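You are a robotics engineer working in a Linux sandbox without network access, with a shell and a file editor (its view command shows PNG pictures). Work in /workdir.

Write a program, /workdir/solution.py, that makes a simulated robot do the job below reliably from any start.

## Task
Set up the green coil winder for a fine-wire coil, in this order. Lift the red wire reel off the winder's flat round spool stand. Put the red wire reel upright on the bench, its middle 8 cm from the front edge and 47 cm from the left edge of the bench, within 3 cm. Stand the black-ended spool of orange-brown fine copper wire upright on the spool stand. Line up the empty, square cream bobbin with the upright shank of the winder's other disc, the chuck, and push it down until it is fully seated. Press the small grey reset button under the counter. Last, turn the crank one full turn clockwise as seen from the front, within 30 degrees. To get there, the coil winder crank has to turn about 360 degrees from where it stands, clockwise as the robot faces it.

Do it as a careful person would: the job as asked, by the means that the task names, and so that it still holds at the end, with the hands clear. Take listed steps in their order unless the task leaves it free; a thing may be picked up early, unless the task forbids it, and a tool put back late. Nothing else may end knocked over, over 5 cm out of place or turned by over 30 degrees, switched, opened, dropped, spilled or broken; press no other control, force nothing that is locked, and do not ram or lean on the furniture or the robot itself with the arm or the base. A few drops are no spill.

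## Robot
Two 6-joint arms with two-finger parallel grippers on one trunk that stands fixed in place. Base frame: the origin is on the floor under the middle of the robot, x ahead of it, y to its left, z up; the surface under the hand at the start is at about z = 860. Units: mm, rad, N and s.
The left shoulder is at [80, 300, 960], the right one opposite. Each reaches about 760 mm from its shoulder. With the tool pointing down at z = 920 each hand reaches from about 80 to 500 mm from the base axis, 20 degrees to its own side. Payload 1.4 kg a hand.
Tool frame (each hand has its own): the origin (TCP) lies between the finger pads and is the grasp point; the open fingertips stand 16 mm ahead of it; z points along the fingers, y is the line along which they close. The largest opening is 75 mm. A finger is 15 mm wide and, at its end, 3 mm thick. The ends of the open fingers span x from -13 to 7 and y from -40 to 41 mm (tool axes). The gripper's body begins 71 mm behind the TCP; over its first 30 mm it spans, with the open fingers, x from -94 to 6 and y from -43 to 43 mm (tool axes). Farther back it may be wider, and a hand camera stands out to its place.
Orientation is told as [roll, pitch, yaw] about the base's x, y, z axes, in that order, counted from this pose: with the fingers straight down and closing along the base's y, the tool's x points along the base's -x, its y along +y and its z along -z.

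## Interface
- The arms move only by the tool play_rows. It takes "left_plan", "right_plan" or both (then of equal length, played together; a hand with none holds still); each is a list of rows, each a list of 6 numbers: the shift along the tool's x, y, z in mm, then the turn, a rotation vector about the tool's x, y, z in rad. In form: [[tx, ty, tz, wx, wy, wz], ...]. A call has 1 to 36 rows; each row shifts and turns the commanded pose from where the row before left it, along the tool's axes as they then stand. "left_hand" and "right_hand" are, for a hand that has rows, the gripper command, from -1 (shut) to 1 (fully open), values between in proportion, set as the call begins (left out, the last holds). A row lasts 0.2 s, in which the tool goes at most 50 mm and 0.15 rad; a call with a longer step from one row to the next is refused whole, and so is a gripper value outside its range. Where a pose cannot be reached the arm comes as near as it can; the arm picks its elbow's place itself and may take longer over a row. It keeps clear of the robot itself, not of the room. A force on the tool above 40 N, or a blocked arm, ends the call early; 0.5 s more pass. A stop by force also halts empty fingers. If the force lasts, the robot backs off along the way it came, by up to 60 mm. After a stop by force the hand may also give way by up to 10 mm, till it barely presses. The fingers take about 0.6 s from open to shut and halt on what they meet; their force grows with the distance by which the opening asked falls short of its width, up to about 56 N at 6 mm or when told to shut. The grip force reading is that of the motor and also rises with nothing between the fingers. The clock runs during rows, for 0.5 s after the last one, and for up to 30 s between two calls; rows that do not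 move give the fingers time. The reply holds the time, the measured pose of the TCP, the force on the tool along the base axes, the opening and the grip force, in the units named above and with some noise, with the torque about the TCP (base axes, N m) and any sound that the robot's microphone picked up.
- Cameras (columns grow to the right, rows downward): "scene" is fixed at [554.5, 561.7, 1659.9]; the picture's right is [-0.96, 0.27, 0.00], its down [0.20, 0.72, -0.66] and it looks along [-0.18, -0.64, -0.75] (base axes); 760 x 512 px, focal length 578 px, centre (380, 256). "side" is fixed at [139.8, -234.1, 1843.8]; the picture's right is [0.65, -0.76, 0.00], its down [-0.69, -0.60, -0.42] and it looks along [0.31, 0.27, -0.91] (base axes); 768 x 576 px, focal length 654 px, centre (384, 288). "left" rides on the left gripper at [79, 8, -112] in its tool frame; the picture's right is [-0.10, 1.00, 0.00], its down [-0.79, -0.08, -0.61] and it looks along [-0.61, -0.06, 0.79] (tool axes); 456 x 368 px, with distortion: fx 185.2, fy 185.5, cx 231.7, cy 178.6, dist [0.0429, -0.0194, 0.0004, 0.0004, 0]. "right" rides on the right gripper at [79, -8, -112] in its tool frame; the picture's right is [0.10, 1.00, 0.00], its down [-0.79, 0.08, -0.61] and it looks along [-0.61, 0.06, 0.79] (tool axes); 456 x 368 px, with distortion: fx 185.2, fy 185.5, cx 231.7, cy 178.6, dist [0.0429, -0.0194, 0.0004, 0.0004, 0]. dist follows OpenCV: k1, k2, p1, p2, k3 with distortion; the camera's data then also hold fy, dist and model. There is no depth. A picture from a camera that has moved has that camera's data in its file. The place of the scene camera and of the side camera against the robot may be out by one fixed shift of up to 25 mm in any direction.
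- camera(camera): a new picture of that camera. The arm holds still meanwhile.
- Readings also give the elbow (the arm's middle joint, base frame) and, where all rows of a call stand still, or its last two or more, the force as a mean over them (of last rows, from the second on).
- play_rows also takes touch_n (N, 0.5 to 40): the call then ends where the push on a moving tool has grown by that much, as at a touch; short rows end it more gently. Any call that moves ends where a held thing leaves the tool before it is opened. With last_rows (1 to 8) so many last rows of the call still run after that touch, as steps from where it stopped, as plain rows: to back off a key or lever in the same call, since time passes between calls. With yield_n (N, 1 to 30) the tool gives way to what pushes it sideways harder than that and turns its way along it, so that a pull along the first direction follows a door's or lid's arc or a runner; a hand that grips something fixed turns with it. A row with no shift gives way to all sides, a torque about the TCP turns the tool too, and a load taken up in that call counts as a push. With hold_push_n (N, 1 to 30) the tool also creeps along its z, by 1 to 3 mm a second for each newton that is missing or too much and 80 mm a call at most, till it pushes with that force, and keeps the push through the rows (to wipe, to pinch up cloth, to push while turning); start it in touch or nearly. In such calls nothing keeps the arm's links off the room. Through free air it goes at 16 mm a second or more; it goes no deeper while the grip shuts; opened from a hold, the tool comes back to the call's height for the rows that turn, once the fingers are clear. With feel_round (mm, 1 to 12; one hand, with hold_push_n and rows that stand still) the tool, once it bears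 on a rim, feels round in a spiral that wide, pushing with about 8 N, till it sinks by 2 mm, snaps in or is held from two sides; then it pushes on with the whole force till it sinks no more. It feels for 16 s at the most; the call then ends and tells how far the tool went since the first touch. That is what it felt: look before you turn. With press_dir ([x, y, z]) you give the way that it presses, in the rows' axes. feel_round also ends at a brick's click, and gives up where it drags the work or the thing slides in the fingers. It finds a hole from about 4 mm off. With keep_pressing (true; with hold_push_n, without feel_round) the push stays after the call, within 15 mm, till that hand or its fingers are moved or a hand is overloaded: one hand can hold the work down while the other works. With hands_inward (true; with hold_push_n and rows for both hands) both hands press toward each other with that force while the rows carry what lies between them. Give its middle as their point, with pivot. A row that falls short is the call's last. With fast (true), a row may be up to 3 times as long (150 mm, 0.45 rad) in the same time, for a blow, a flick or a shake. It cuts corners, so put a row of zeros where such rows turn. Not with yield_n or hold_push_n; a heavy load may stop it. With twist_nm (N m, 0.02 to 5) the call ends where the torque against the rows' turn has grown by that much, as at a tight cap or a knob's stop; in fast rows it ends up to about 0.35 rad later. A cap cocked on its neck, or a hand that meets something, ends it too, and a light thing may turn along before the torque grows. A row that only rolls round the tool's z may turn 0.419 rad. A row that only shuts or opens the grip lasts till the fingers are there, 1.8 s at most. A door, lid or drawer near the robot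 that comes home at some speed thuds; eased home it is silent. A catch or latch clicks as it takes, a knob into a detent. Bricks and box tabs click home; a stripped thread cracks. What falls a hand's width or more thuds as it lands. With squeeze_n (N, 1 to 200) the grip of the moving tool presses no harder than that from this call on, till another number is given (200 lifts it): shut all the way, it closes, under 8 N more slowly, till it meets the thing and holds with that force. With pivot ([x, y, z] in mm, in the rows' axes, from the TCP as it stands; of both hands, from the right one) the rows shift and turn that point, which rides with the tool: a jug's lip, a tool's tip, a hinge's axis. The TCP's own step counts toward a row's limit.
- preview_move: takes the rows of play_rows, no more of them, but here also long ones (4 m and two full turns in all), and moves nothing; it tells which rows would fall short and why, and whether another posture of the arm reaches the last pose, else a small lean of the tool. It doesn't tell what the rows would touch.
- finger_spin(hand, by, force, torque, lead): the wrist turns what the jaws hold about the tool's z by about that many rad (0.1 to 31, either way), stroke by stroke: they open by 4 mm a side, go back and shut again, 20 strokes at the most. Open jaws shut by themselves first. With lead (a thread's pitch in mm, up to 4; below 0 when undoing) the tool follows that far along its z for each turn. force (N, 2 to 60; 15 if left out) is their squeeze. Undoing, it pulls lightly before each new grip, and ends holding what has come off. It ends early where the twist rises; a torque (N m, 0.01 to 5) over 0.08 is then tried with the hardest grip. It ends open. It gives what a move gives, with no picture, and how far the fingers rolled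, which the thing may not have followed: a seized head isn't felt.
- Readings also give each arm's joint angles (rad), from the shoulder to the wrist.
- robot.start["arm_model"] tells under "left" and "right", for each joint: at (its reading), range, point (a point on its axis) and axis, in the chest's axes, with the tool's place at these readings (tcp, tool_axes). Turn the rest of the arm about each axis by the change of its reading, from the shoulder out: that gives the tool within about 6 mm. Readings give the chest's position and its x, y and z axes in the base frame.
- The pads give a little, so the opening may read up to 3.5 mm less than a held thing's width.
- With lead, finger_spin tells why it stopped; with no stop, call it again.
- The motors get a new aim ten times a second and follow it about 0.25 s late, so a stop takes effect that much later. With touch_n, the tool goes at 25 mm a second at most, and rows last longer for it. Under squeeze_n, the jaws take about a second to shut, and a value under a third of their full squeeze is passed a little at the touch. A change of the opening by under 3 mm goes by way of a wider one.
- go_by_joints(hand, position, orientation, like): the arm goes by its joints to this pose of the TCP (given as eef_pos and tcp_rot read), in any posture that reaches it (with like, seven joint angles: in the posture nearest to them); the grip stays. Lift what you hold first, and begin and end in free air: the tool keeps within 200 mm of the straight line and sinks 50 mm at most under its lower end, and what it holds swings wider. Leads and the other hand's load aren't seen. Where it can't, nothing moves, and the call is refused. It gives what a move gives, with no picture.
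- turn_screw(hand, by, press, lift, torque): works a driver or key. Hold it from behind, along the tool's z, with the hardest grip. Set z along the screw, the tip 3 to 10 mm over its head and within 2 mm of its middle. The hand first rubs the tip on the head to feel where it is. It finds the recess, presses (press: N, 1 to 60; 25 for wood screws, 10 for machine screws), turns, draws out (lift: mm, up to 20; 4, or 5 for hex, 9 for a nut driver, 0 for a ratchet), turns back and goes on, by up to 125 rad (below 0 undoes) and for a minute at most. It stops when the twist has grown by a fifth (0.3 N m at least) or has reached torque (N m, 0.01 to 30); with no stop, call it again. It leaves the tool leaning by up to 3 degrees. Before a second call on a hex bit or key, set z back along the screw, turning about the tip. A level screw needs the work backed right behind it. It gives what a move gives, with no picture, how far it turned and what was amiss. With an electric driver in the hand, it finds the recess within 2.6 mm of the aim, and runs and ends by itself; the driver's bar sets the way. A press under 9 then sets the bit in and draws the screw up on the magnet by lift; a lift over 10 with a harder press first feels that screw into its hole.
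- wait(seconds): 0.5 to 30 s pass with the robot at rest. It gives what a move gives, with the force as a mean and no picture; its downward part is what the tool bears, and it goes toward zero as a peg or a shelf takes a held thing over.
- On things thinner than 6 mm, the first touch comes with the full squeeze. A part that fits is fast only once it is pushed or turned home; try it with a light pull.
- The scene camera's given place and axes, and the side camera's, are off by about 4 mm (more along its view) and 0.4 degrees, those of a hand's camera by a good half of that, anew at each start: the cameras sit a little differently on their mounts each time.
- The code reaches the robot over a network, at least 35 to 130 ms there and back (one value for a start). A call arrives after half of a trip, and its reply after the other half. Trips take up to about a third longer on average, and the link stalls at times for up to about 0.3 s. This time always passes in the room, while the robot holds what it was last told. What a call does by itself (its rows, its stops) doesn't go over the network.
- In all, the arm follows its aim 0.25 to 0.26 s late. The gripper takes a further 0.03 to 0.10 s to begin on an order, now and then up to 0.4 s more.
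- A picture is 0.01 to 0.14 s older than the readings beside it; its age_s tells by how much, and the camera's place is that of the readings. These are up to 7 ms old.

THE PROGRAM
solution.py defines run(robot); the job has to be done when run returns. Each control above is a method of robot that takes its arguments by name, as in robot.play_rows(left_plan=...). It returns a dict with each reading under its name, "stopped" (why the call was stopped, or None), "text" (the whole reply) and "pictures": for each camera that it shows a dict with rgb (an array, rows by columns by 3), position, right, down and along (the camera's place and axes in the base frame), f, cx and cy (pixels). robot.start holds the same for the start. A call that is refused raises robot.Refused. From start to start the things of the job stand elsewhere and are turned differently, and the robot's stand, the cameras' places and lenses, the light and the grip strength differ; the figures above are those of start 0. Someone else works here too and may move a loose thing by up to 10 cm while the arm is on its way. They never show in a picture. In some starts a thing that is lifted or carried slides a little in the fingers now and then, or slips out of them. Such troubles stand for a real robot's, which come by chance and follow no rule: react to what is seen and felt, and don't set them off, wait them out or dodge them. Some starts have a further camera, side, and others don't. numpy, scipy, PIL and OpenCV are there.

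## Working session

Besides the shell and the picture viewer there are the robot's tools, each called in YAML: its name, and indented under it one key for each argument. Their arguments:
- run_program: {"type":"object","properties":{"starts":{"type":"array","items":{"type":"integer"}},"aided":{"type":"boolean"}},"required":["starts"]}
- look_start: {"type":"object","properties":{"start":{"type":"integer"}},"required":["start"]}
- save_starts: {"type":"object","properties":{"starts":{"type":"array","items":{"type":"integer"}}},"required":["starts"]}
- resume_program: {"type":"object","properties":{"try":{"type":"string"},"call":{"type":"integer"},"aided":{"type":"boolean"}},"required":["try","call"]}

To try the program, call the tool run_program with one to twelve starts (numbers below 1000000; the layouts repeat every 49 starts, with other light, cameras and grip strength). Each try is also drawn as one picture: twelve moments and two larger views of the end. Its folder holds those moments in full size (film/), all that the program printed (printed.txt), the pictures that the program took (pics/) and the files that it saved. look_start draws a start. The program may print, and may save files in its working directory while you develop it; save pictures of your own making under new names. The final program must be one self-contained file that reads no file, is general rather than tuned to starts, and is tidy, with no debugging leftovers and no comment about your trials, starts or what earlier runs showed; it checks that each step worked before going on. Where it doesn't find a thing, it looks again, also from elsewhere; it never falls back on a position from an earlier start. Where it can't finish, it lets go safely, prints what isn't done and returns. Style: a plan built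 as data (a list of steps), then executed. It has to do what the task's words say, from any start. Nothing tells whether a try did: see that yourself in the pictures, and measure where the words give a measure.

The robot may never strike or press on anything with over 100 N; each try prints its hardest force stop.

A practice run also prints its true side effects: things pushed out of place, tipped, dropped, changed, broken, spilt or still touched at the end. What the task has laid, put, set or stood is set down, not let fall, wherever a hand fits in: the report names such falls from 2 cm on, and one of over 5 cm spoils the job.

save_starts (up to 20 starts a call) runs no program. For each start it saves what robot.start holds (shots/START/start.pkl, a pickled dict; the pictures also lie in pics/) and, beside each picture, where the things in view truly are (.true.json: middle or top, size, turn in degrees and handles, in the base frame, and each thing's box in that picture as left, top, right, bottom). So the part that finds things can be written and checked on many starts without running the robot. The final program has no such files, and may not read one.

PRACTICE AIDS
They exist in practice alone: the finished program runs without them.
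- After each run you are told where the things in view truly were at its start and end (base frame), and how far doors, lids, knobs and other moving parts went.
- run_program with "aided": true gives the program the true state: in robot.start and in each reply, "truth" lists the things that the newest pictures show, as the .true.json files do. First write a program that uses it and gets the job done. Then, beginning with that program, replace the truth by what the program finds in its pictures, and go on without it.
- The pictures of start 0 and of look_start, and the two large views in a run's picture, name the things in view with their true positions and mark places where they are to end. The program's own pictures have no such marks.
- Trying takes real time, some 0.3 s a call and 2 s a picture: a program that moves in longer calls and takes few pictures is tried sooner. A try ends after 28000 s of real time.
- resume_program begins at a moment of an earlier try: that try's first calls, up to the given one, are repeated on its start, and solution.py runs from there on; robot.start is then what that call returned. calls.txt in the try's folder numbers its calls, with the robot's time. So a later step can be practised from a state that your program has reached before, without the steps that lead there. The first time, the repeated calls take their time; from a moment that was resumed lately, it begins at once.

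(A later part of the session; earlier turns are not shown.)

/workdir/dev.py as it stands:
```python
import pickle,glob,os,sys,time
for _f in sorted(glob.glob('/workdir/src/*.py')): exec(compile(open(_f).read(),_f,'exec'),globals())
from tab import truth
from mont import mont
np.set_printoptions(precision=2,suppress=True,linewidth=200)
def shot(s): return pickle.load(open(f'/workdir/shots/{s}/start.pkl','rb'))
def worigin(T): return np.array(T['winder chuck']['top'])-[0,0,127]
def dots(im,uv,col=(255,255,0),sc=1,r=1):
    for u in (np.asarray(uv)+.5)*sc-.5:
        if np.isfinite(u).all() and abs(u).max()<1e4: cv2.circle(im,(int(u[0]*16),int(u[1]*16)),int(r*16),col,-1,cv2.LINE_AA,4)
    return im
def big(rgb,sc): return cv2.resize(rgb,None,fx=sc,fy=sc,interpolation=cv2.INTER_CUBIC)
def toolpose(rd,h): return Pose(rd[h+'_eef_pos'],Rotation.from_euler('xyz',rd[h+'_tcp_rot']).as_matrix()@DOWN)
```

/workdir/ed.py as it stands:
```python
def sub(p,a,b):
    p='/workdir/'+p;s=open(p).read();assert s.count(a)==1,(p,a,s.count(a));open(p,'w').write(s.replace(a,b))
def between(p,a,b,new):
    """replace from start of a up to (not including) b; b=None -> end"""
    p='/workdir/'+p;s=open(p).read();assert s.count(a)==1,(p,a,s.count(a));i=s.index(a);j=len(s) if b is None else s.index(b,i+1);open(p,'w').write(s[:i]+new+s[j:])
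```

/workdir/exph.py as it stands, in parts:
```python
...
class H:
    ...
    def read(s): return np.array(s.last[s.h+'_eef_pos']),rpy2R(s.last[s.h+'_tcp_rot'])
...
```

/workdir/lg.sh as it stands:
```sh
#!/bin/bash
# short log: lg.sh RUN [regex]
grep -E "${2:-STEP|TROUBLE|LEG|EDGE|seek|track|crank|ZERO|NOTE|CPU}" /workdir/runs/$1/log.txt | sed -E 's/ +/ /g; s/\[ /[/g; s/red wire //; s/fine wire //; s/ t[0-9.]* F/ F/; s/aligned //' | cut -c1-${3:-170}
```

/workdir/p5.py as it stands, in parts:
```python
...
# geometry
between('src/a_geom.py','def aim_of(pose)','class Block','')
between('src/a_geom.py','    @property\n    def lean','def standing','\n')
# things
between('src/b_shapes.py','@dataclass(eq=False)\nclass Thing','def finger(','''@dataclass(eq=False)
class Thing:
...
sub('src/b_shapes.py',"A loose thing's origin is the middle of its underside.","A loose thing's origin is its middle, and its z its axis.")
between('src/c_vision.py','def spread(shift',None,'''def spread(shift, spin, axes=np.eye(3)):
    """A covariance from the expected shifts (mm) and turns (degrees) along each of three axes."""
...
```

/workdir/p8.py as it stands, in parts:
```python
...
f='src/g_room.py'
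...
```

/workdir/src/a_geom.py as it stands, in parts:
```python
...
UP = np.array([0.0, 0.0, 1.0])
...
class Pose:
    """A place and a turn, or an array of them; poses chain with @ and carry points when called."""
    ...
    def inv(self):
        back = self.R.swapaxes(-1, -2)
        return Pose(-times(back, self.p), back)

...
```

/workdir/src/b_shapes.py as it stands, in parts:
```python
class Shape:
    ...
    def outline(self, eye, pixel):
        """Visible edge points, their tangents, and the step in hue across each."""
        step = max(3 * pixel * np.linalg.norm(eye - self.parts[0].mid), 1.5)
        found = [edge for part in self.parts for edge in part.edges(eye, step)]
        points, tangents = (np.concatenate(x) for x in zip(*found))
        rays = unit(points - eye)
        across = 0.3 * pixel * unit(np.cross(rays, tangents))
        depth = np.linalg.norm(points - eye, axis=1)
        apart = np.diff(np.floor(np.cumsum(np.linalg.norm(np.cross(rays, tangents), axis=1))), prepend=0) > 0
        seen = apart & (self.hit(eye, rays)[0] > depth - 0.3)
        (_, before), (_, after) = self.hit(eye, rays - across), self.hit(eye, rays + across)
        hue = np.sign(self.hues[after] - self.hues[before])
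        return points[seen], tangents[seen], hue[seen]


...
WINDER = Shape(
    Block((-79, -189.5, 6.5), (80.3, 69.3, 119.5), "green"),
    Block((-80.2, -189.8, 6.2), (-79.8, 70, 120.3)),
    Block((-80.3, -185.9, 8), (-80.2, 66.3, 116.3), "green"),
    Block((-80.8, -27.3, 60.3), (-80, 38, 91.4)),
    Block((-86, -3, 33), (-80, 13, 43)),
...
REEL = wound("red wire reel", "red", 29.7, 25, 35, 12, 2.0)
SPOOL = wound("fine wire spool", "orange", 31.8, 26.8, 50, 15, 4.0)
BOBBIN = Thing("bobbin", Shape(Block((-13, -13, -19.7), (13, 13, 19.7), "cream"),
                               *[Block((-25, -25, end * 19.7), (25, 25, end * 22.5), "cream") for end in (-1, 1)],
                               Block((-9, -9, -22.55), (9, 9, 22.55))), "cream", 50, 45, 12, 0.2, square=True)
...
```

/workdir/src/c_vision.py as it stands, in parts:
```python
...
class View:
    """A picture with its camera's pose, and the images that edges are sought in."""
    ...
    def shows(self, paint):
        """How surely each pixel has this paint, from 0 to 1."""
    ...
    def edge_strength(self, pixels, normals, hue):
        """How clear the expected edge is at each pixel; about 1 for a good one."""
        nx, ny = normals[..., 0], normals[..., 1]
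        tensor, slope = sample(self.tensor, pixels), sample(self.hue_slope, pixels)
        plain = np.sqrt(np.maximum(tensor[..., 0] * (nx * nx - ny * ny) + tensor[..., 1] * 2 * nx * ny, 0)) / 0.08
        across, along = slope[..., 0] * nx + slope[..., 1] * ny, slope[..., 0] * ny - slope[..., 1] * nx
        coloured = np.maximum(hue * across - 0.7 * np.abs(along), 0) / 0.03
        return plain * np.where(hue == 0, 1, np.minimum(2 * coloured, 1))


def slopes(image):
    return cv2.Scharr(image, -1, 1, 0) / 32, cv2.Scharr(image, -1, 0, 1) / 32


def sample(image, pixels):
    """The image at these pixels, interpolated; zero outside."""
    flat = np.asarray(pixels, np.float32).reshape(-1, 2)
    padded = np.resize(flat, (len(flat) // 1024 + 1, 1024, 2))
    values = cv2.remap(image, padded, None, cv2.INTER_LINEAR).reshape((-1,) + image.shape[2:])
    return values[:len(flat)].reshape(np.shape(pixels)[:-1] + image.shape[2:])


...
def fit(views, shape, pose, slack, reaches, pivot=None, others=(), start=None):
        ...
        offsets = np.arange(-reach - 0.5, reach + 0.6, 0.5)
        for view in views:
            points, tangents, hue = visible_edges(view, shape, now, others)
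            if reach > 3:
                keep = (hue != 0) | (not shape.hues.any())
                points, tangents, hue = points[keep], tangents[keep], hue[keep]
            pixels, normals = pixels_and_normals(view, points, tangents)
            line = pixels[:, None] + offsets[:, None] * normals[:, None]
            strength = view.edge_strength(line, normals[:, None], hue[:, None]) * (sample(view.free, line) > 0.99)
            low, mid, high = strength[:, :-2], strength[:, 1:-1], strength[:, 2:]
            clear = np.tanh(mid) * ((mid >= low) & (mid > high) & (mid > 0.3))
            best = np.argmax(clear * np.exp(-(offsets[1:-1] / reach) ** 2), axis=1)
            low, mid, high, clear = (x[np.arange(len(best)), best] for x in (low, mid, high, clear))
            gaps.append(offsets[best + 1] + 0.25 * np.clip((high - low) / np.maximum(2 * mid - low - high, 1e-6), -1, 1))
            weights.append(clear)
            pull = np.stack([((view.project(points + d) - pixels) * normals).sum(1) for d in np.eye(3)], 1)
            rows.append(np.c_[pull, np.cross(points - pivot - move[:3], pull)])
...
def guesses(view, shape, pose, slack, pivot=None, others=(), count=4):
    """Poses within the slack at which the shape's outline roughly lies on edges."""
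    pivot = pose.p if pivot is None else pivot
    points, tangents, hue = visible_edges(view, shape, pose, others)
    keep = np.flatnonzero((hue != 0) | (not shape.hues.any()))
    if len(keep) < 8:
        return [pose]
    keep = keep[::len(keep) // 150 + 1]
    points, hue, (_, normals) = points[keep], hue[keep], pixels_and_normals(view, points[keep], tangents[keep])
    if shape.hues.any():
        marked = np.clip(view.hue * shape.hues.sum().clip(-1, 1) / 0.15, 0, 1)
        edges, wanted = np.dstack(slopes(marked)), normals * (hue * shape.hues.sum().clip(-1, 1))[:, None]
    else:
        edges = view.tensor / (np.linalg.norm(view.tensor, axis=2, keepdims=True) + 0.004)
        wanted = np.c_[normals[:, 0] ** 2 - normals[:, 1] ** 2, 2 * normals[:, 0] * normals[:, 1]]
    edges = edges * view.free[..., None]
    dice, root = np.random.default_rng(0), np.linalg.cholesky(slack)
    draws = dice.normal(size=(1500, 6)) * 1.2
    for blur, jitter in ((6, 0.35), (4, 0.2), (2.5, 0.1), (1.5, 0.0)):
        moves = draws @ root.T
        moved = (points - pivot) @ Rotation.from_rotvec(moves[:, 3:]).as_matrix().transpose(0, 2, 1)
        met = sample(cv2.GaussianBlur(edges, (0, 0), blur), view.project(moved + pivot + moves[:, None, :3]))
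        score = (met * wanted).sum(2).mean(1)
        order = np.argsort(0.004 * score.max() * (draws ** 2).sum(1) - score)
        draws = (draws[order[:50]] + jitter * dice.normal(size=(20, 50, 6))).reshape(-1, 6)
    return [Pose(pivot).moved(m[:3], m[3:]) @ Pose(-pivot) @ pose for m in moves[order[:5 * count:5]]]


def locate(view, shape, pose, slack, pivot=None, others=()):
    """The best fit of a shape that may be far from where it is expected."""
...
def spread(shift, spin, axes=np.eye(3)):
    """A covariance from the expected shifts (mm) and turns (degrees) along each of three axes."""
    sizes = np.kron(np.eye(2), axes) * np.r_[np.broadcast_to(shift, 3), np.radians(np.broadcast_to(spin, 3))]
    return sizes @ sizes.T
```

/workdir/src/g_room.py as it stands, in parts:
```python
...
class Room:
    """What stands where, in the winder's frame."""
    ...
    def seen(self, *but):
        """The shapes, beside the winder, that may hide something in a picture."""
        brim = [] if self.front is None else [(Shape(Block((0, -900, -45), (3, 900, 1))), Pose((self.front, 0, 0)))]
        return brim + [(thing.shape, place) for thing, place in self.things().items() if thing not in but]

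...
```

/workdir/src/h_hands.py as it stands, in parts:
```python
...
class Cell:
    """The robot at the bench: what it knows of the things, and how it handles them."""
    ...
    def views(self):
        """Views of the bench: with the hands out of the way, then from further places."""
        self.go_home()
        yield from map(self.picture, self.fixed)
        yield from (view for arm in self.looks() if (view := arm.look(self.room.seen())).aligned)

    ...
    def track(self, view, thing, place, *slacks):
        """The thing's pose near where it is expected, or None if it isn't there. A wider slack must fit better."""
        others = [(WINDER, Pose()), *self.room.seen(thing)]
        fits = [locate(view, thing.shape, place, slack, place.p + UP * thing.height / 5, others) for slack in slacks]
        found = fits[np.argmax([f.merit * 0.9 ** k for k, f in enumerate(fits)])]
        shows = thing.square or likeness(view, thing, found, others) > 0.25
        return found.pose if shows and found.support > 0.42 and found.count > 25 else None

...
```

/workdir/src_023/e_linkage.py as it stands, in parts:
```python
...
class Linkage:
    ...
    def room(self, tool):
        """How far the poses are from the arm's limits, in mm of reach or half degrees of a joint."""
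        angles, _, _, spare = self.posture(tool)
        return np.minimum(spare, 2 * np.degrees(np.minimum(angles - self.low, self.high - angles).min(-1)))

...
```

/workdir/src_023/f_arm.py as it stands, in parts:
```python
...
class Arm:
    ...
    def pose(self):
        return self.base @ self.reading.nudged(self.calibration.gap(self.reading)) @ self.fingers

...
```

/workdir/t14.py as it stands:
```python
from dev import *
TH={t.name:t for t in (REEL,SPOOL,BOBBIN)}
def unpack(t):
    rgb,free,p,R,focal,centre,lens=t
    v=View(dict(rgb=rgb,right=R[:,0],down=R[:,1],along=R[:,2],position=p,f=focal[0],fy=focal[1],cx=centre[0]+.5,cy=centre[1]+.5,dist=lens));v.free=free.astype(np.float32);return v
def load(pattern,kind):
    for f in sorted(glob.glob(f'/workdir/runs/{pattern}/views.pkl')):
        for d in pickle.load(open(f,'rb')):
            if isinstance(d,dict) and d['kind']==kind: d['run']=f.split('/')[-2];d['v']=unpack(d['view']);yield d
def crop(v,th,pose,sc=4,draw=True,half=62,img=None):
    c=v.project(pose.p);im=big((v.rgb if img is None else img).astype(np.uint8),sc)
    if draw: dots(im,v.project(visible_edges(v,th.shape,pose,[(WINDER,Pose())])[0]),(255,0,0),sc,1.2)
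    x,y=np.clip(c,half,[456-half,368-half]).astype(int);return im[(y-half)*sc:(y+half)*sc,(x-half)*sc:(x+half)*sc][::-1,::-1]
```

```bash
cd /workdir; cat > t39.py <<'EOF'
from t14 import *
NM={REEL.name:'insulated wire reel',SPOOL.name:'fine copper wire spool',BOBBIN.name:'coil bobbin'}
def truepos(d):
    t=[x for x in d['truth'] or [] if x['name']==NM[d['name']]]
    return np.array(t[0]['centre'])-d['O'] if t else None
if __name__=='__main__':
    ims=[]
    for d in load(sys.argv[1],'track'):
        if d['pic'] in map(int,sys.argv[2:]):
            th=TH[d['name']];P=Pose(d['p'],d['R']);f=locate(d['v'],th.shape,P,d['slack']*9,P.p+UP*th.height/5,[(WINDER,Pose())])
            print(d['pic'],P.p,f.pose.p,truepos(d),f.support,f.count)
            ims.append(np.vstack([crop(d['v'],th,f.pose,3,False,70),crop(d['v'],th,f.pose,3,True,70)]))
    cv2.imwrite('v/a.png',np.hstack(ims)[...,::-1])
EOF
./lg.sh 024_start112 "look|track" 100 | grep -B1 -E "\[-144.1|\[-121.9|\[-136.3" | grep look;  ./lg.sh 024_start113 "look|track" 100 | grep -B1 -m2 None
```

```text
 r look#15 True fix [-2.8 -1.3 0.3] [0.5 -0.1 0.2] doubt 1.8
 r look#22 True fix [-1.5 0.4 -1.3] [0.1 -0. 0.1] doubt 1.5
 r look#23 True fix [-0.1 -1.4 -0.2] [0. -0.1 -0.1] doubt 1.4
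 r look#23 False fix [-0.2 -0.2 -1.3] [0.1 0. -0.2] doubt 2.0
 track reel sup 0.74 n 26 like 0.00 None TRUE mid [-133. -249. 18.] yaw 129.0 tilt 2
--
 r look#27 False fix [-0.6 -0.2 -0.9] [0.1 0. -0.1] doubt 2.0
 track reel sup 0.76 n 23 like 0.00 None TRUE mid [-132. -249. 18.] yaw 129.0 tilt 2
```

```bash
cd /workdir; ls runs/024_start115; grep -n -i "force on the tool" runs/024_start115/calls.txt | cut -c1-200; sed -n '185,205p' runs/024_start115/calls.txt | cut -c1-260
```

```text
calls.txt
film
film.png
leg_bobb.pkl
leg_fine.pkl
leg_red .pkl
log.txt
pics
printed.txt
solution.py
views.pkl
185 533.4 s play_rows
186 533.4 s camera
187 536.8 s play_rows
188 537.8 s play_rows
189 538.8 s play_rows
190 539.7 s play_rows
191 541.5 s play_rows
192 541.5 s camera
193 544.0 s play_rows
194 545.0 s play_rows
195 546.4 s play_rows
196 547.4 s play_rows
197 549.3 s play_rows
198 550.3 s play_rows
199 550.3 s camera
200 557.4 s play_rows
201 557.5 s camera
202 559.1 s camera
203 565.1 s play_rows
204 565.1 s camera
205 567.7 s play_rows
```

```bash
cd /workdir; python t39.py 024_start112 14 15 16 22 23
```

```text
14 [-184.71 -165.77   46.53] [-183.72 -166.92   46.12] [-179. -166.   47.] 0.5778865724333778 86
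15 [-135.23 -252.8    50.11] [-144.11 -252.36   49.24] [-128. -251.   47.] 0.6069590471665605 91
16 [-144.76 -252.9    49.11] [-144.86 -252.77   49.02] [-128. -251.   47.] 0.6233269676297423 96
22 [-115.82 -253.7    47.17] [-122.41 -254.99   50.88] [-115. -253.   48.] 0.6078734981756767 84
23 [-135.56 -254.98   45.88] [-136.38 -255.13   46.62] [-128. -254.   43.] 0.6090399116374181 83
```

View /workdir/v/a.png

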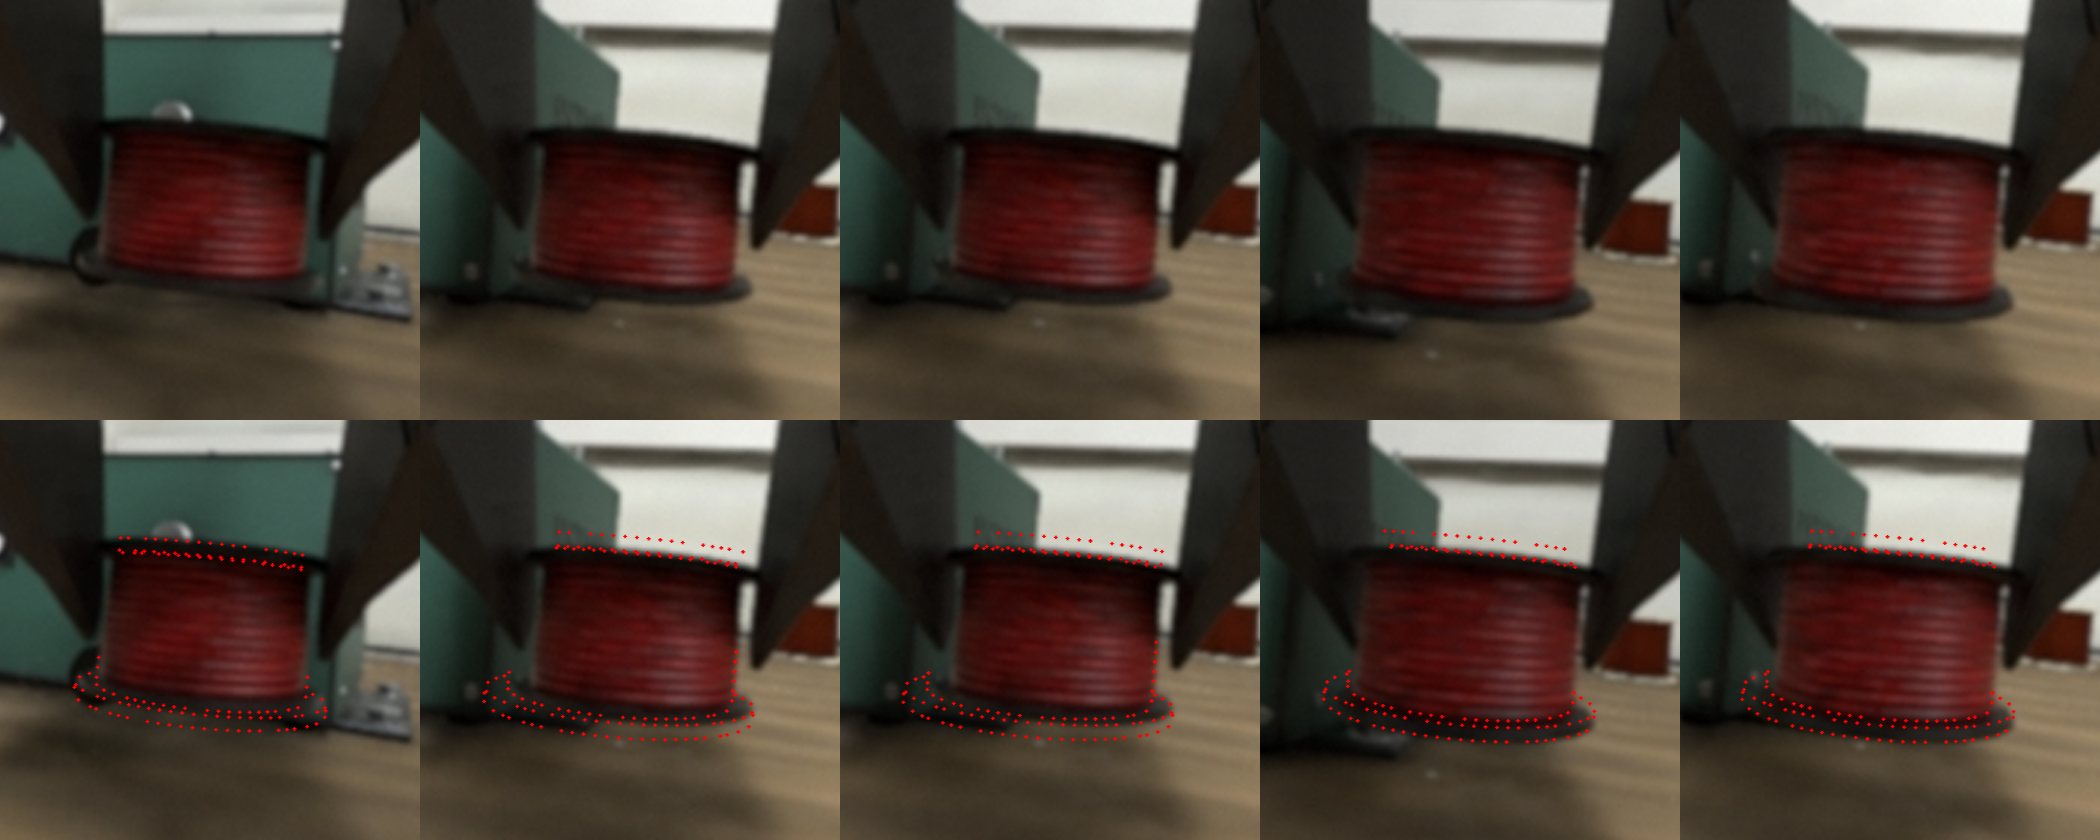

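```bash
cd /workdir; cat > mkbench.py <<'EOF'
from t39 import *
out=[]
for pat in ['01[5-9]_*','02[0-4]_*']:
  for f in sorted(glob.glob(f'/workdir/runs/{pat}/views.pkl')):
    run=f.split('/')[-2];ds=[d for d in pickle.load(open(f,'rb')) if isinstance(d,dict) and d.get('kind')=='track' and d.get('truth') and 'places' in d and d.get('O') is not None]
    for d in ds:
        t=truepos(d)
        if t is None: continue
        th=TH[d['name']];old=int(run[:3])<24
        conv=lambda th,p,R:(np.array(p)+R[:,2]*th.height/2 if old else np.array(p),np.array(R))
        tr=[x for x in d['truth'] if x['name']==NM[d['name']]][0]
        out.append(dict(run=run,pic=d['pic'],name=d['name'],view=d['view'],pose=conv(th,d['p'],d['R']),slack=d['slack'],held=d['held'],true=t,tilt=tr.get('tilt'),yaw=tr['yaw'],places=[(n,*conv(TH[n],p,R)) for n,p,R in d['places']]))
print(len(out),len({d['run'] for d in out}))
os.makedirs('/tmp/bench',exist_ok=True)
for k in range(2): pickle.dump(out[k::2],open(f'/tmp/bench/b{k}.pkl','wb'))
EOF
python mkbench.py; ls -la /tmp/bench
cat > bench.py <<'EOF'
from t39 import *
class C: pass
def run_one(d,perturb,rng):
    v=unpack(d['view']);th=TH[d['name']];P=Pose(*d['pose'])
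    c=C();c.room=Room([]);c.room.front=-210;c.room.places={TH[n]:Pose(p,R) for n,p,R in d['places']}
    if perturb:
        s=rng.normal(size=3)*perturb*[1,0.4,0.6];P=Pose(d['true']+s,P.R)
    slacks=(d['slack'],9*d['slack']) if d['held'] else (d['slack'],)
    return Cell.track(c,v,th,P,*slacks),v,th
if __name__=='__main__':
    k=int(sys.argv[1]);perturb=float(sys.argv[2]);step=int(sys.argv[3]);rng=np.random.default_rng(k);res=[]
    for d in pickle.load(open(f'/tmp/bench/b{k}.pkl','rb'))[::step]:
        if np.linalg.norm(d['pose'][0]-d['true'])>25: continue
        try: r,v,th=run_one(d,np.array(perturb),rng)
        except Trouble: r=None
        res.append((d['run'],d['pic'],d['name'],d['held'],None if r is None else r.p-d['true'],None if r is None else np.degrees(np.arccos(min(1,abs(r.R[2,2]))))-min(d['tilt'],180-d['tilt'])))
    pickle.dump(res,open(f'/tmp/bench/r{k}.pkl','wb'))
EOF
cat > bench.sh <<'EOF'
export OMP_NUM_THREADS=1 OPENBLAS_NUM_THREADS=1
python bench.py 0 ${1:-0} ${2:-1} & python bench.py 1 ${1:-0} ${2:-1}; wait
python - <<'E'
import pickle,numpy as np
np.set_printoptions(precision=1,suppress=True)
R=sum((pickle.load(open(f'/tmp/bench/r{k}.pkl','rb')) for k in range(2)),[])
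for n in sorted({r[2] for r in R}):
  for h in (0,1):
    rs=[r for r in R if r[2]==n and r[3]==h];e=np.array([np.linalg.norm(r[4]) for r in rs if r[4] is not None]);a=np.abs([r[5] for r in rs if r[4] is not None])
    print(n[:8],'held' if h else 'rest',len(rs),'none',sum(r[4] is None for r in rs),f'med {np.median(e):.1f} p90 {np.percentile(e,90):.1f} >6: {(e>6).sum()} >9: {(e>9).sum()} ang p90 {np.percentile(a,90):.1f} >5: {(a>5).sum()}')
print([(r[0][:3]+'/'+r[0][9:],r[1],r[2][:3],int(np.linalg.norm(r[4]))) for r in sorted(R,key=lambda r:r[:2]) if r[4] is not None and np.linalg.norm(r[4])>8][:40])
E
EOF
chmod +x bench.sh; time ./bench.sh 0 1
```

```text
869 35
total 570884
drwxr-xr-x 2 agent agent      4096 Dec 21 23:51 .
drwxrwxrwt 5 root  root       4096 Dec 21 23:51 ..
-rw-r--r-- 1 agent agent 292623460 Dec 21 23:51 b0.pkl
-rw-r--r-- 1 agent agent 291949201 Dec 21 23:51 b1.pkl
bobbin rest 120 none 0 med 3.0 p90 5.0 >6: 5 >9: 0 ang p90 0.9 >5: 0
bobbin held 145 none 0 med 1.7 p90 4.4 >6: 7 >9: 3 ang p90 0.8 >5: 0
fine wir rest 110 none 1 med 2.7 p90 3.8 >6: 0 >9: 0 ang p90 1.1 >5: 0
fine wir held 144 none 0 med 2.3 p90 3.2 >6: 0 >9: 0 ang p90 1.6 >5: 0
red wire rest 137 none 4 med 2.4 p90 3.9 >6: 2 >9: 0 ang p90 1.7 >5: 0
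red wire held 202 none 9 med 2.7 p90 7.3 >6: 27 >9: 14 ang p90 2.8 >5: 4
[('015/1', 11, 'red', 10), ('015/1', 12, 'red', 10), ('015/1', 29, 'bob', 11), ('015/26', 14, 'red', 8), ('018/81', 22, 'red', 9), ('019/88', 11, 'red', 9), ('019/88', 12, 'red', 9), ('019/88', 13, 'red', 8), ('023/100', 11, 'red', 8), ('023/100', 13, 'red', 10), ('023/102', 12, 'red', 9), ('023/102', 13, 'red', 11), ('023/102', 14, 'red', 8), ('024/112', 15, 'red', 16), ('024/112', 16, 'red', 17), ('024/112', 17, 'red', 17), ('024/112', 18, 'red', 10), ('024/112', 23, 'red', 9), ('024/112', 24, 'red', 9), ('024/115', 58, 'bob', 24), ('024/115', 61, 'bob', 22)]
real	4m57.339s
user	8m52.047s
sys	0m26.288s
```

```bash
cd /workdir; python - <<'EOF'
from ed import *
sub('src/a_geom.py','hue = np.sign(self.hues[after] - self.hues[before])','hue = self.hues[after] - self.hues[before]')
sub('src/c_vision.py','coloured = np.maximum(hue * across - 0.7 * np.abs(along), 0) / 0.03','coloured = np.maximum(hue * across - 0.7 * np.abs(hue * along), 0) / 0.03')
s=open('src/c_vision.py').read();s=s.replace('shape.hues.sum().clip(-1, 1)','np.sign(shape.hues.sum())');open('src/c_vision.py','w').write(s)
sub('bench.py',"        if np.linalg.norm(d['pose']","        if not eval(os.environ.get('SEL','True')): continue\n        if np.linalg.norm(d['pose']")
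sub('bench.py',"class C: pass","class C: pass\nexec(os.environ.get('MOD',''),sys.modules['dev'].__dict__)")
sub('bench.sh',"rs=[r for r in R if r[2]==n and r[3]==h];","rs=[r for r in R if r[2]==n and r[3]==h]\n    if not rs: continue\n    ")
EOF
for h in 0.5 0.25 0.12; do echo $h; SEL="d['name']==REEL.name and d['held']" MOD="REEL.shape.hues=REEL.shape.hues*$h" ./bench.sh 0 1; done
```

```text
0.5
bobbin rest 120 none 0 med 3.0 p90 5.0 >6: 5 >9: 0 ang p90 0.9 >5: 0
bobbin held 145 none 0 med 1.7 p90 4.4 >6: 7 >9: 3 ang p90 0.8 >5: 0
fine wir rest 110 none 1 med 2.7 p90 3.8 >6: 0 >9: 0 ang p90 1.1 >5: 0
fine wir held 144 none 0 med 2.3 p90 3.2 >6: 0 >9: 0 ang p90 1.6 >5: 0
red wire rest 137 none 4 med 2.4 p90 3.9 >6: 2 >9: 0 ang p90 1.7 >5: 0
red wire held 202 none 9 med 2.7 p90 7.3 >6: 27 >9: 14 ang p90 2.8 >5: 4
[('015/1', 11, 'red', 10), ('015/1', 12, 'red', 10), ('015/1', 29, 'bob', 11), ('015/26', 14, 'red', 8), ('018/81', 22, 'red', 9), ('019/88', 11, 'red', 9), ('019/88', 12, 'red', 9), ('019/88', 13, 'red', 8), ('023/100', 11, 'red', 8), ('023/100', 13, 'red', 10), ('023/102', 12, 'red', 9), ('023/102', 13, 'red', 11), ('023/102', 14, 'red', 8), ('024/112', 15, 'red', 16), ('024/112', 16, 'red', 17), ('024/112', 17, 'red', 17), ('024/112', 18, 'red', 10), ('024/112', 23, 'red', 9), ('024/112', 24, 'red', 9), ('024/115', 58, 'bob', 24), ('024/115', 61, 'bob', 22)]
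0.25
bobbin rest 120 none 0 med 3.0 p90 5.0 >6: 5 >9: 0 ang p90 0.9 >5: 0
bobbin held 145 none 0 med 1.7 p90 4.4 >6: 7 >9: 3 ang p90 0.8 >5: 0
fine wir rest 110 none 1 med 2.7 p90 3.8 >6: 0 >9: 0 ang p90 1.1 >5: 0
fine wir held 144 none 0 med 2.3 p90 3.2 >6: 0 >9: 0 ang p90 1.6 >5: 0
red wire rest 137 none 4 med 2.4 p90 3.9 >6: 2 >9: 0 ang p90 1.7 >5: 0
red wire held 202 none 9 med 2.7 p90 7.3 >6: 27 >9: 14 ang p90 2.8 >5: 4
[('015/1', 11, 'red', 10), ('015/1', 12, 'red', 10), ('015/1', 29, 'bob', 11), ('015/26', 14, 'red', 8), ('018/81', 22, 'red', 9), ('019/88', 11, 'red', 9), ('019/88', 12, 'red', 9), ('019/88', 13, 'red', 8), ('023/100', 11, 'red', 8), ('023/100', 13, 'red', 10), ('023/102', 12, 'red', 9), ('023/102', 13, 'red', 11), ('023/102', 14, 'red', 8), ('024/112', 15, 'red', 16), ('024/112', 16, 'red', 17), ('024/112', 17, 'red', 17), ('024/112', 18, 'red', 10), ('024/112', 23, 'red', 9), ('024/112', 24, 'red', 9), ('024/115', 58, 'bob', 24), ('024/115', 61, 'bob', 22)]
0.12
Still running in the background as job /tmp/bash_jobs.1000/b0ceb8d44163 (pid 2711).Traceback (most recent call last):
  File "<stdin>", line 2, in <module>
  File "/workdir/ed.py", line 2, in sub
    p='/workdir/'+p;s=open(p).read();assert s.count(a)==1,(p,a,s.count(a));open(p,'w').write(s.replace(a,b))
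                                            ^^^^^^^^^^^^^
AssertionError: ('/workdir/src/a_geom.py', 'hue = np.sign(self.hues[after] - self.hues[before])', 0)
```

```bash
cd /workdir; kill -- -$(cat /tmp/bash_jobs.1000/b0ceb8d44163/pid); python - <<'EOF' || exit 1
from ed import *
sub('src/b_shapes.py','hue = np.sign(self.hues[after] - self.hues[before])','hue = self.hues[after] - self.hues[before]') if 'np.sign(self.hues' in open('src/b_shapes.py').read() else print(__import__('subprocess').getoutput('grep -ln "np.sign(self.hues" src/*'))
EOF
grep -n "np.sign(self.hues\|self.hues\[after" src/*; grep -n "^class\|^def \|^# --" src/a_geom.py src/b_shapes.py | cut -c1-70 | head -40
```

```text
src/b_shapes.py:29:        hue = self.hues[after] - self.hues[before]
src/a_geom.py:15:class Trouble(Exception):
src/a_geom.py:19:# ---------------------------------------------------
src/a_geom.py:21:def unit(v):
src/a_geom.py:26:def dot(a, b):
src/a_geom.py:30:def apart(a, b):
src/a_geom.py:34:def wrapped(angle, period):
src/a_geom.py:38:def times(matrix, vector):
src/a_geom.py:42:def turn(vector):
src/a_geom.py:46:def turn_of(matrix):
src/a_geom.py:50:def nearest_rotation(matrix):
src/a_geom.py:55:class Pose:
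src/a_geom.py:93:def standing(p, yaw=0.0):
src/a_geom.py:97:def aimed(p, heading, tilt, bank=0.0):
src/a_geom.py:104:class Block:
src/a_geom.py:132:class Drum:
src/a_geom.py:174:def spaced(half, step):
src/b_shapes.py:3:class Shape:
src/b_shapes.py:33:# -------------------------------------------------
src/b_shapes.py:63:def crank_at(angle):
src/b_shapes.py:69:class Thing:
src/b_shapes.py:92:def wound(name, paint, flange, wire, height, depth,
src/b_shapes.py:106:def finger(width, side):
src/b_shapes.py:113:class Wire:
```

```bash
cd /workdir; python - <<'EOF' || exit 1
from ed import *
sub('src/c_vision.py','coloured = np.maximum(hue * across - 0.7 * np.abs(along), 0) / 0.03','coloured = np.maximum(hue * across - 0.7 * np.abs(hue * along), 0) / 0.03')
s=open('src/c_vision.py').read();s=s.replace('shape.hues.sum().clip(-1, 1)','np.sign(shape.hues.sum())');open('src/c_vision.py','w').write(s)
sub('bench.py',"        if np.linalg.norm(d['pose']","        if not eval(os.environ.get('SEL','True')): continue\n        if np.linalg.norm(d['pose']")
sub('bench.py',"class C: pass","class C: pass\nexec(os.environ.get('MOD',''),sys.modules['dev'].__dict__)")
sub('bench.sh',"rs=[r for r in R if r[2]==n and r[3]==h];","rs=[r for r in R if r[2]==n and r[3]==h]\n    if not rs: continue\n    ")
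EOF
for h in 0.5 0.25 0.12; do echo $h; SEL="d['name']==REEL.name and d['held']" MOD="REEL.shape.hues=REEL.shape.hues*$h" ./bench.sh 0 1; done
```

```text
0.5
red wire held 202 none 9 med 2.7 p90 7.3 >6: 28 >9: 10 ang p90 2.7 >5: 2
[('015/1', 11, 'red', 10), ('015/1', 12, 'red', 8), ('015/19', 12, 'red', 8), ('015/26', 14, 'red', 8), ('018/81', 21, 'red', 10), ('018/81', 22, 'red', 9), ('019/88', 11, 'red', 9), ('019/88', 13, 'red', 8), ('023/100', 11, 'red', 8), ('023/100', 13, 'red', 10), ('023/102', 12, 'red', 9), ('023/102', 13, 'red', 10), ('024/112', 16, 'red', 16), ('024/112', 17, 'red', 16), ('024/112', 18, 'red', 10), ('024/112', 23, 'red', 8), ('024/112', 24, 'red', 8)]
0.25
red wire held 202 none 9 med 2.6 p90 6.2 >6: 21 >9: 6 ang p90 2.6 >5: 1
[('015/1', 11, 'red', 10), ('015/1', 12, 'red', 9), ('015/19', 12, 'red', 8), ('019/88', 11, 'red', 9), ('019/88', 13, 'red', 8), ('023/100', 11, 'red', 8), ('023/100', 13, 'red', 10), ('023/102', 13, 'red', 10), ('024/112', 18, 'red', 10), ('024/112', 24, 'red', 8)]
0.12
red wire held 202 none 9 med 2.5 p90 4.8 >6: 14 >9: 4 ang p90 2.5 >5: 1
[('015/26', 13, 'red', 9), ('018/81', 22, 'red', 9), ('019/88', 11, 'red', 9), ('024/112', 16, 'red', 8), ('024/112', 17, 'red', 8), ('024/112', 18, 'red', 10)]
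```

```bash
cd /workdir; cat > t40.py <<'EOF'
from bench import *
want=[tuple(a.split(':')) for a in sys.argv[1:]];ims=[]
for k in range(2):
  for d in pickle.load(open(f'/tmp/bench/b{k}.pkl','rb')):
    if (d['run'][:3]+'/'+d['run'][9:],str(d['pic'])) in want:
        r,v,th=run_one(d,0,None);r=r or Pose(*d['pose']);print(d['run'],d['pic'],'prior',d['pose'][0]-d['true'],'fit',r.p-d['true'])
        img=np.clip(v.rgb*1.6,0,255);img[...,2]=np.where(v.free>0,img[...,2],np.maximum(img[...,2],90))
        ims.append(np.vstack([crop(v,th,r,3,True,62,img),crop(v,th,r,3,False,62,np.dstack([v.shows(th.paint)*255,np.clip(-v.hue*255,0,255),0*v.hue]))]))
cv2.imwrite('v/a.png',np.hstack(ims)[...,::-1])
EOF
MOD="REEL.shape.hues=REEL.shape.hues*.12" python t40.py 015/26:13 018/81:22 019/88:11 024/112:16 024/112:18
```

```text
015_start26 13 prior [-3.82 -2.37  2.06] fit [-7.85 -2.91  3.86]
019_start88 11 prior [-7.88 -3.17 -2.22] fit [-8.57 -2.94  1.64]
018_start81 22 prior [-7.78 -2.51  5.65] fit [-7.92 -2.08  5.26]
024_start112 16 prior [-16.76  -1.9    2.11] fit [-7.97 -1.17  1.98]
024_start112 18 prior [-18.13  -1.06   0.97] fit [-10.24  -0.8    0.97]
```

View /workdir/v/a.png

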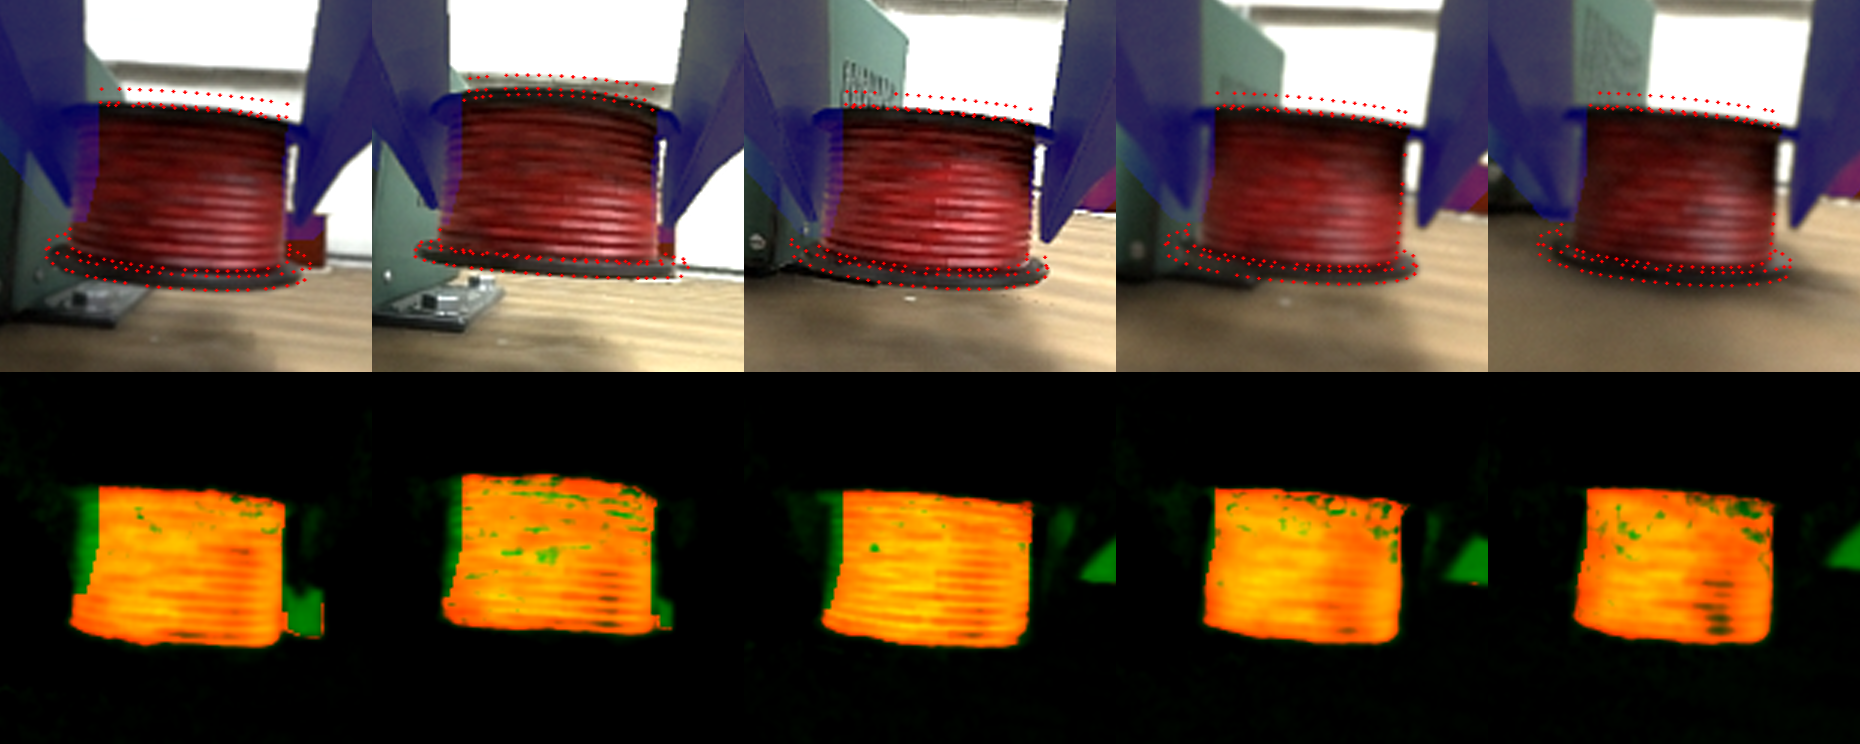

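```bash
cd /workdir; cat > mods.py <<'EOF'
def _es(mode,c):
    def edge_strength(self, pixels, normals, hue):
        nx, ny = normals[..., 0], normals[..., 1]
        tensor, slope = sample(self.tensor, pixels), sample(self.hue_slope, pixels)
        plain = np.sqrt(np.maximum(tensor[..., 0] * (nx * nx - ny * ny) + tensor[..., 1] * 2 * nx * ny, 0)) / 0.08
        if mode=='B':
            if not hasattr(self,'hs2'): self.hs2=np.dstack(slopes(self.hue))
            slope=sample(self.hs2,pixels)
        across, along = slope[..., 0] * nx + slope[..., 1] * ny, slope[..., 0] * ny - slope[..., 1] * nx
        coloured = np.maximum(hue * across - 0.7 * np.abs(hue * along), 0) / 0.03
        if mode=='A': return np.where(hue==0,plain,np.minimum(plain*np.minimum(2*coloured,1),c*coloured))
        if mode=='B': return np.where(hue==0,plain,c*coloured)
        if mode=='C': return np.where(hue==0,plain,np.minimum(plain,c*coloured))
    View.edge_strength=edge_strength
EOF
for m in "REEL.shape.hues*=1;_es('B',0.4)" "REEL.shape.hues=REEL.shape.hues*.2;_es('C',2)" "REEL.shape.hues=REEL.shape.hues*.2;_es('A',4)"; do echo $m; SEL="d['name']==REEL.name and d['held']" MOD="exec(open('mods.py').read());$m" ./bench.sh 0 1; done
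```

```text
REEL.shape.hues*=1;_es('B',0.4)
red wire held 202 none 9 med 2.5 p90 3.9 >6: 7 >9: 5 ang p90 1.4 >5: 3
[('023/100', 13, 'red', 10), ('023/102', 12, 'red', 9), ('024/112', 16, 'red', 10), ('024/112', 17, 'red', 10), ('024/113', 63, 'red', 10)]
REEL.shape.hues=REEL.shape.hues*.2;_es('C',2)
red wire held 202 none 9 med 2.5 p90 3.8 >6: 4 >9: 1 ang p90 1.7 >5: 0
[('023/100', 13, 'red', 9)]
REEL.shape.hues=REEL.shape.hues*.2;_es('A',4)
red wire held 202 none 9 med 2.5 p90 4.8 >6: 13 >9: 3 ang p90 2.0 >5: 1
[('019/88', 11, 'red', 9), ('019/88', 13, 'red', 8), ('023/100', 13, 'red', 9), ('023/102', 13, 'red', 8), ('024/112', 18, 'red', 10)]
```

```bash
cd /workdir; python - <<'EOF' || exit 1
from ed import *
sub('bench.py',"    slacks=(","""    if os.environ.get('ALIGN'):
        f=locate(v,WINDER,Pose(),spread(4,1),v.pose.p,c.room.seen()+[(th.shape,P)])
        if not(f.support>0.3 and f.count>50): return None,v,th
        v.pose=f.pose.inv@v.pose;P=f.pose.inv@P
    slacks=(""")
EOF
for m in "pass" "_es('C',2)" "WINDER.hues*=2;_es('C',2)"; do echo $m; ALIGN=1 SEL="d['name']==BOBBIN.name" MOD="exec(open('mods.py').read());$m" ./bench.sh 0 1; done
```

```text
pass
bobbin rest 120 none 41 med 2.7 p90 5.0 >6: 4 >9: 0 ang p90 0.9 >5: 0
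bobbin held 145 none 18 med 1.7 p90 3.9 >6: 5 >9: 4 ang p90 1.1 >5: 2
[('015/1', 29, 'bob', 11), ('015/23', 29, 'bob', 8), ('018/77', 70, 'bob', 13), ('023/105', 31, 'bob', 11), ('023/3', 68, 'bob', 9)]
_es('C',2)
bobbin rest 120 none 42 med 3.2 p90 5.9 >6: 8 >9: 1 ang p90 1.0 >5: 0
bobbin held 145 none 18 med 1.7 p90 3.8 >6: 4 >9: 3 ang p90 1.3 >5: 1
[('015/1', 29, 'bob', 10), ('015/11', 23, 'bob', 8), ('018/77', 70, 'bob', 13), ('023/110', 33, 'bob', 9), ('023/3', 68, 'bob', 9)]
WINDER.hues*=2;_es('C',2)
bobbin rest 120 none 41 med 3.0 p90 5.7 >6: 6 >9: 1 ang p90 0.9 >5: 0
bobbin held 145 none 18 med 1.7 p90 3.8 >6: 4 >9: 3 ang p90 1.1 >5: 0
[('015/1', 29, 'bob', 11), ('018/77', 70, 'bob', 13), ('023/110', 33, 'bob', 10), ('023/3', 68, 'bob', 9), ('024/112', 49, 'bob', 8), ('024/115', 42, 'bob', 8)]
```

```bash
cd /workdir; python - <<'EOF' || exit 1
from ed import *
sub('src/b_shapes.py','hue = self.hues[after] - self.hues[before]','hue = np.sign(self.hues[after] - self.hues[before])')
between('src/c_vision.py','    def edge_strength(','\n\ndef slopes','''    def edge_strength(self, pixels, normals, hue, vivid):
        """How clear the expected edge is at each pixel; about 1 for a good one. A vivid paint must show its whole step."""
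        nx, ny = normals[..., 0], normals[..., 1]
        tensor, slope = sample(self.tensor, pixels), sample(self.hue_slope, pixels)
        plain = np.sqrt(np.maximum(tensor[..., 0] * (nx * nx - ny * ny) + tensor[..., 1] * 2 * nx * ny, 0)) / 0.08
        across, along = slope[..., 0] * nx + slope[..., 1] * ny, slope[..., 0] * ny - slope[..., 1] * nx
        step = np.maximum(hue * across - 0.7 * np.abs(along), 0)
        return np.where(hue == 0, plain, np.minimum(plain, step / VIV[0]) if vivid else plain * np.minimum(step / 0.015, 1))
VIV=[0.075]
''')
sub('src/c_vision.py','normals[:, None], hue[:, None])','normals[:, None], hue[:, None], shape.hues.sum() < 0)')
EOF
for m in "VIV[0]=.075" "VIV[0]=.05"; do echo $m;  SEL="d['name']!=BOBBIN.name" MOD="$m" ./bench.sh 0 1; done
```

```text
VIV[0]=.075
fine wir rest 110 none 2 med 2.5 p90 3.4 >6: 0 >9: 0 ang p90 0.9 >5: 0
fine wir held 144 none 0 med 2.2 p90 3.2 >6: 0 >9: 0 ang p90 1.0 >5: 0
red wire rest 137 none 4 med 2.6 p90 3.8 >6: 2 >9: 1 ang p90 1.0 >5: 1
red wire held 202 none 9 med 2.5 p90 3.8 >6: 4 >9: 1 ang p90 1.7 >5: 0
[('015/26', 15, 'red', 8), ('023/100', 13, 'red', 9), ('024/114', 8, 'red', 9)]
VIV[0]=.05
fine wir rest 110 none 2 med 2.5 p90 3.5 >6: 0 >9: 0 ang p90 1.0 >5: 0
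fine wir held 144 none 0 med 2.2 p90 3.3 >6: 0 >9: 0 ang p90 1.0 >5: 0
red wire rest 137 none 4 med 2.7 p90 3.9 >6: 1 >9: 1 ang p90 1.0 >5: 0
red wire held 202 none 9 med 2.5 p90 3.9 >6: 5 >9: 1 ang p90 1.7 >5: 0
[('023/100', 13, 'red', 9), ('023/102', 13, 'red', 8), ('024/114', 8, 'red', 9)]
```

```bash
cd /workdir; python - <<'EOF' || exit 1
from ed import *
sub('src/c_vision.py','step / VIV[0])','step / 0.07)')
sub('src/c_vision.py','VIV=[0.075]\n','')
EOF
cat t9.py; python t40.py 024/114:8 023/100:13 023/102:13 015/26:15
```

```text
from dev import *
N={'insulated wire reel':REEL,'fine copper wire spool':SPOOL,'coil bobbin':BOBBIN}
import sys
out=[]
for s in range(int(sys.argv[1]),49,2):
    st=shot(s);T=truth(s);O=worigin(T);line=f'{s:2d}'
    for c in('scene','side'):
        if c in st['pictures']:
            t0=time.time();v=View(st['pictures'][c]);f=find_winder(v,860);v.pose=f.pose.inv@v.pose
            line+=f' |{f.support:.2f} {np.linalg.norm(f.pose.p-O):.0f} {f.pose.yaw:.1f}'
            for n,th in N.items():
                t=T[n];p=np.array(t['centre'])*[1,1,0]+[0,0,t['foot_top_z'][0]]-O
                sc,P=search(v,th,124,(-90,-200),(90,80),[(WINDER,Pose())]) if th is REEL else search(v,th,0,(-230,-500),(400,240),[(WINDER,Pose())])
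                e=np.linalg.norm((P.p-p)[:2]) if P else 999
                line+=f'  {sc:.2f}/{e:.0f}'+(f'/{(P.yaw-t["yaw"]+45)%90-45:.0f}' if th.square and P else '')
            pass
    print(line,flush=True)
015_start26 15 prior [-7.75 -4.02  5.56] fit [-6.16 -2.5   5.11]
023_start100 13 prior [-8.95 -4.93  0.21] fit [-8.85 -4.4  -0.72]
023_start102 13 prior [-9.46 -3.13 -2.99] fit [-0.23 -2.75  0.12]
024_start114 8 prior [2.47 0.92 0.25] fit [7.2  5.94 0.26]
```

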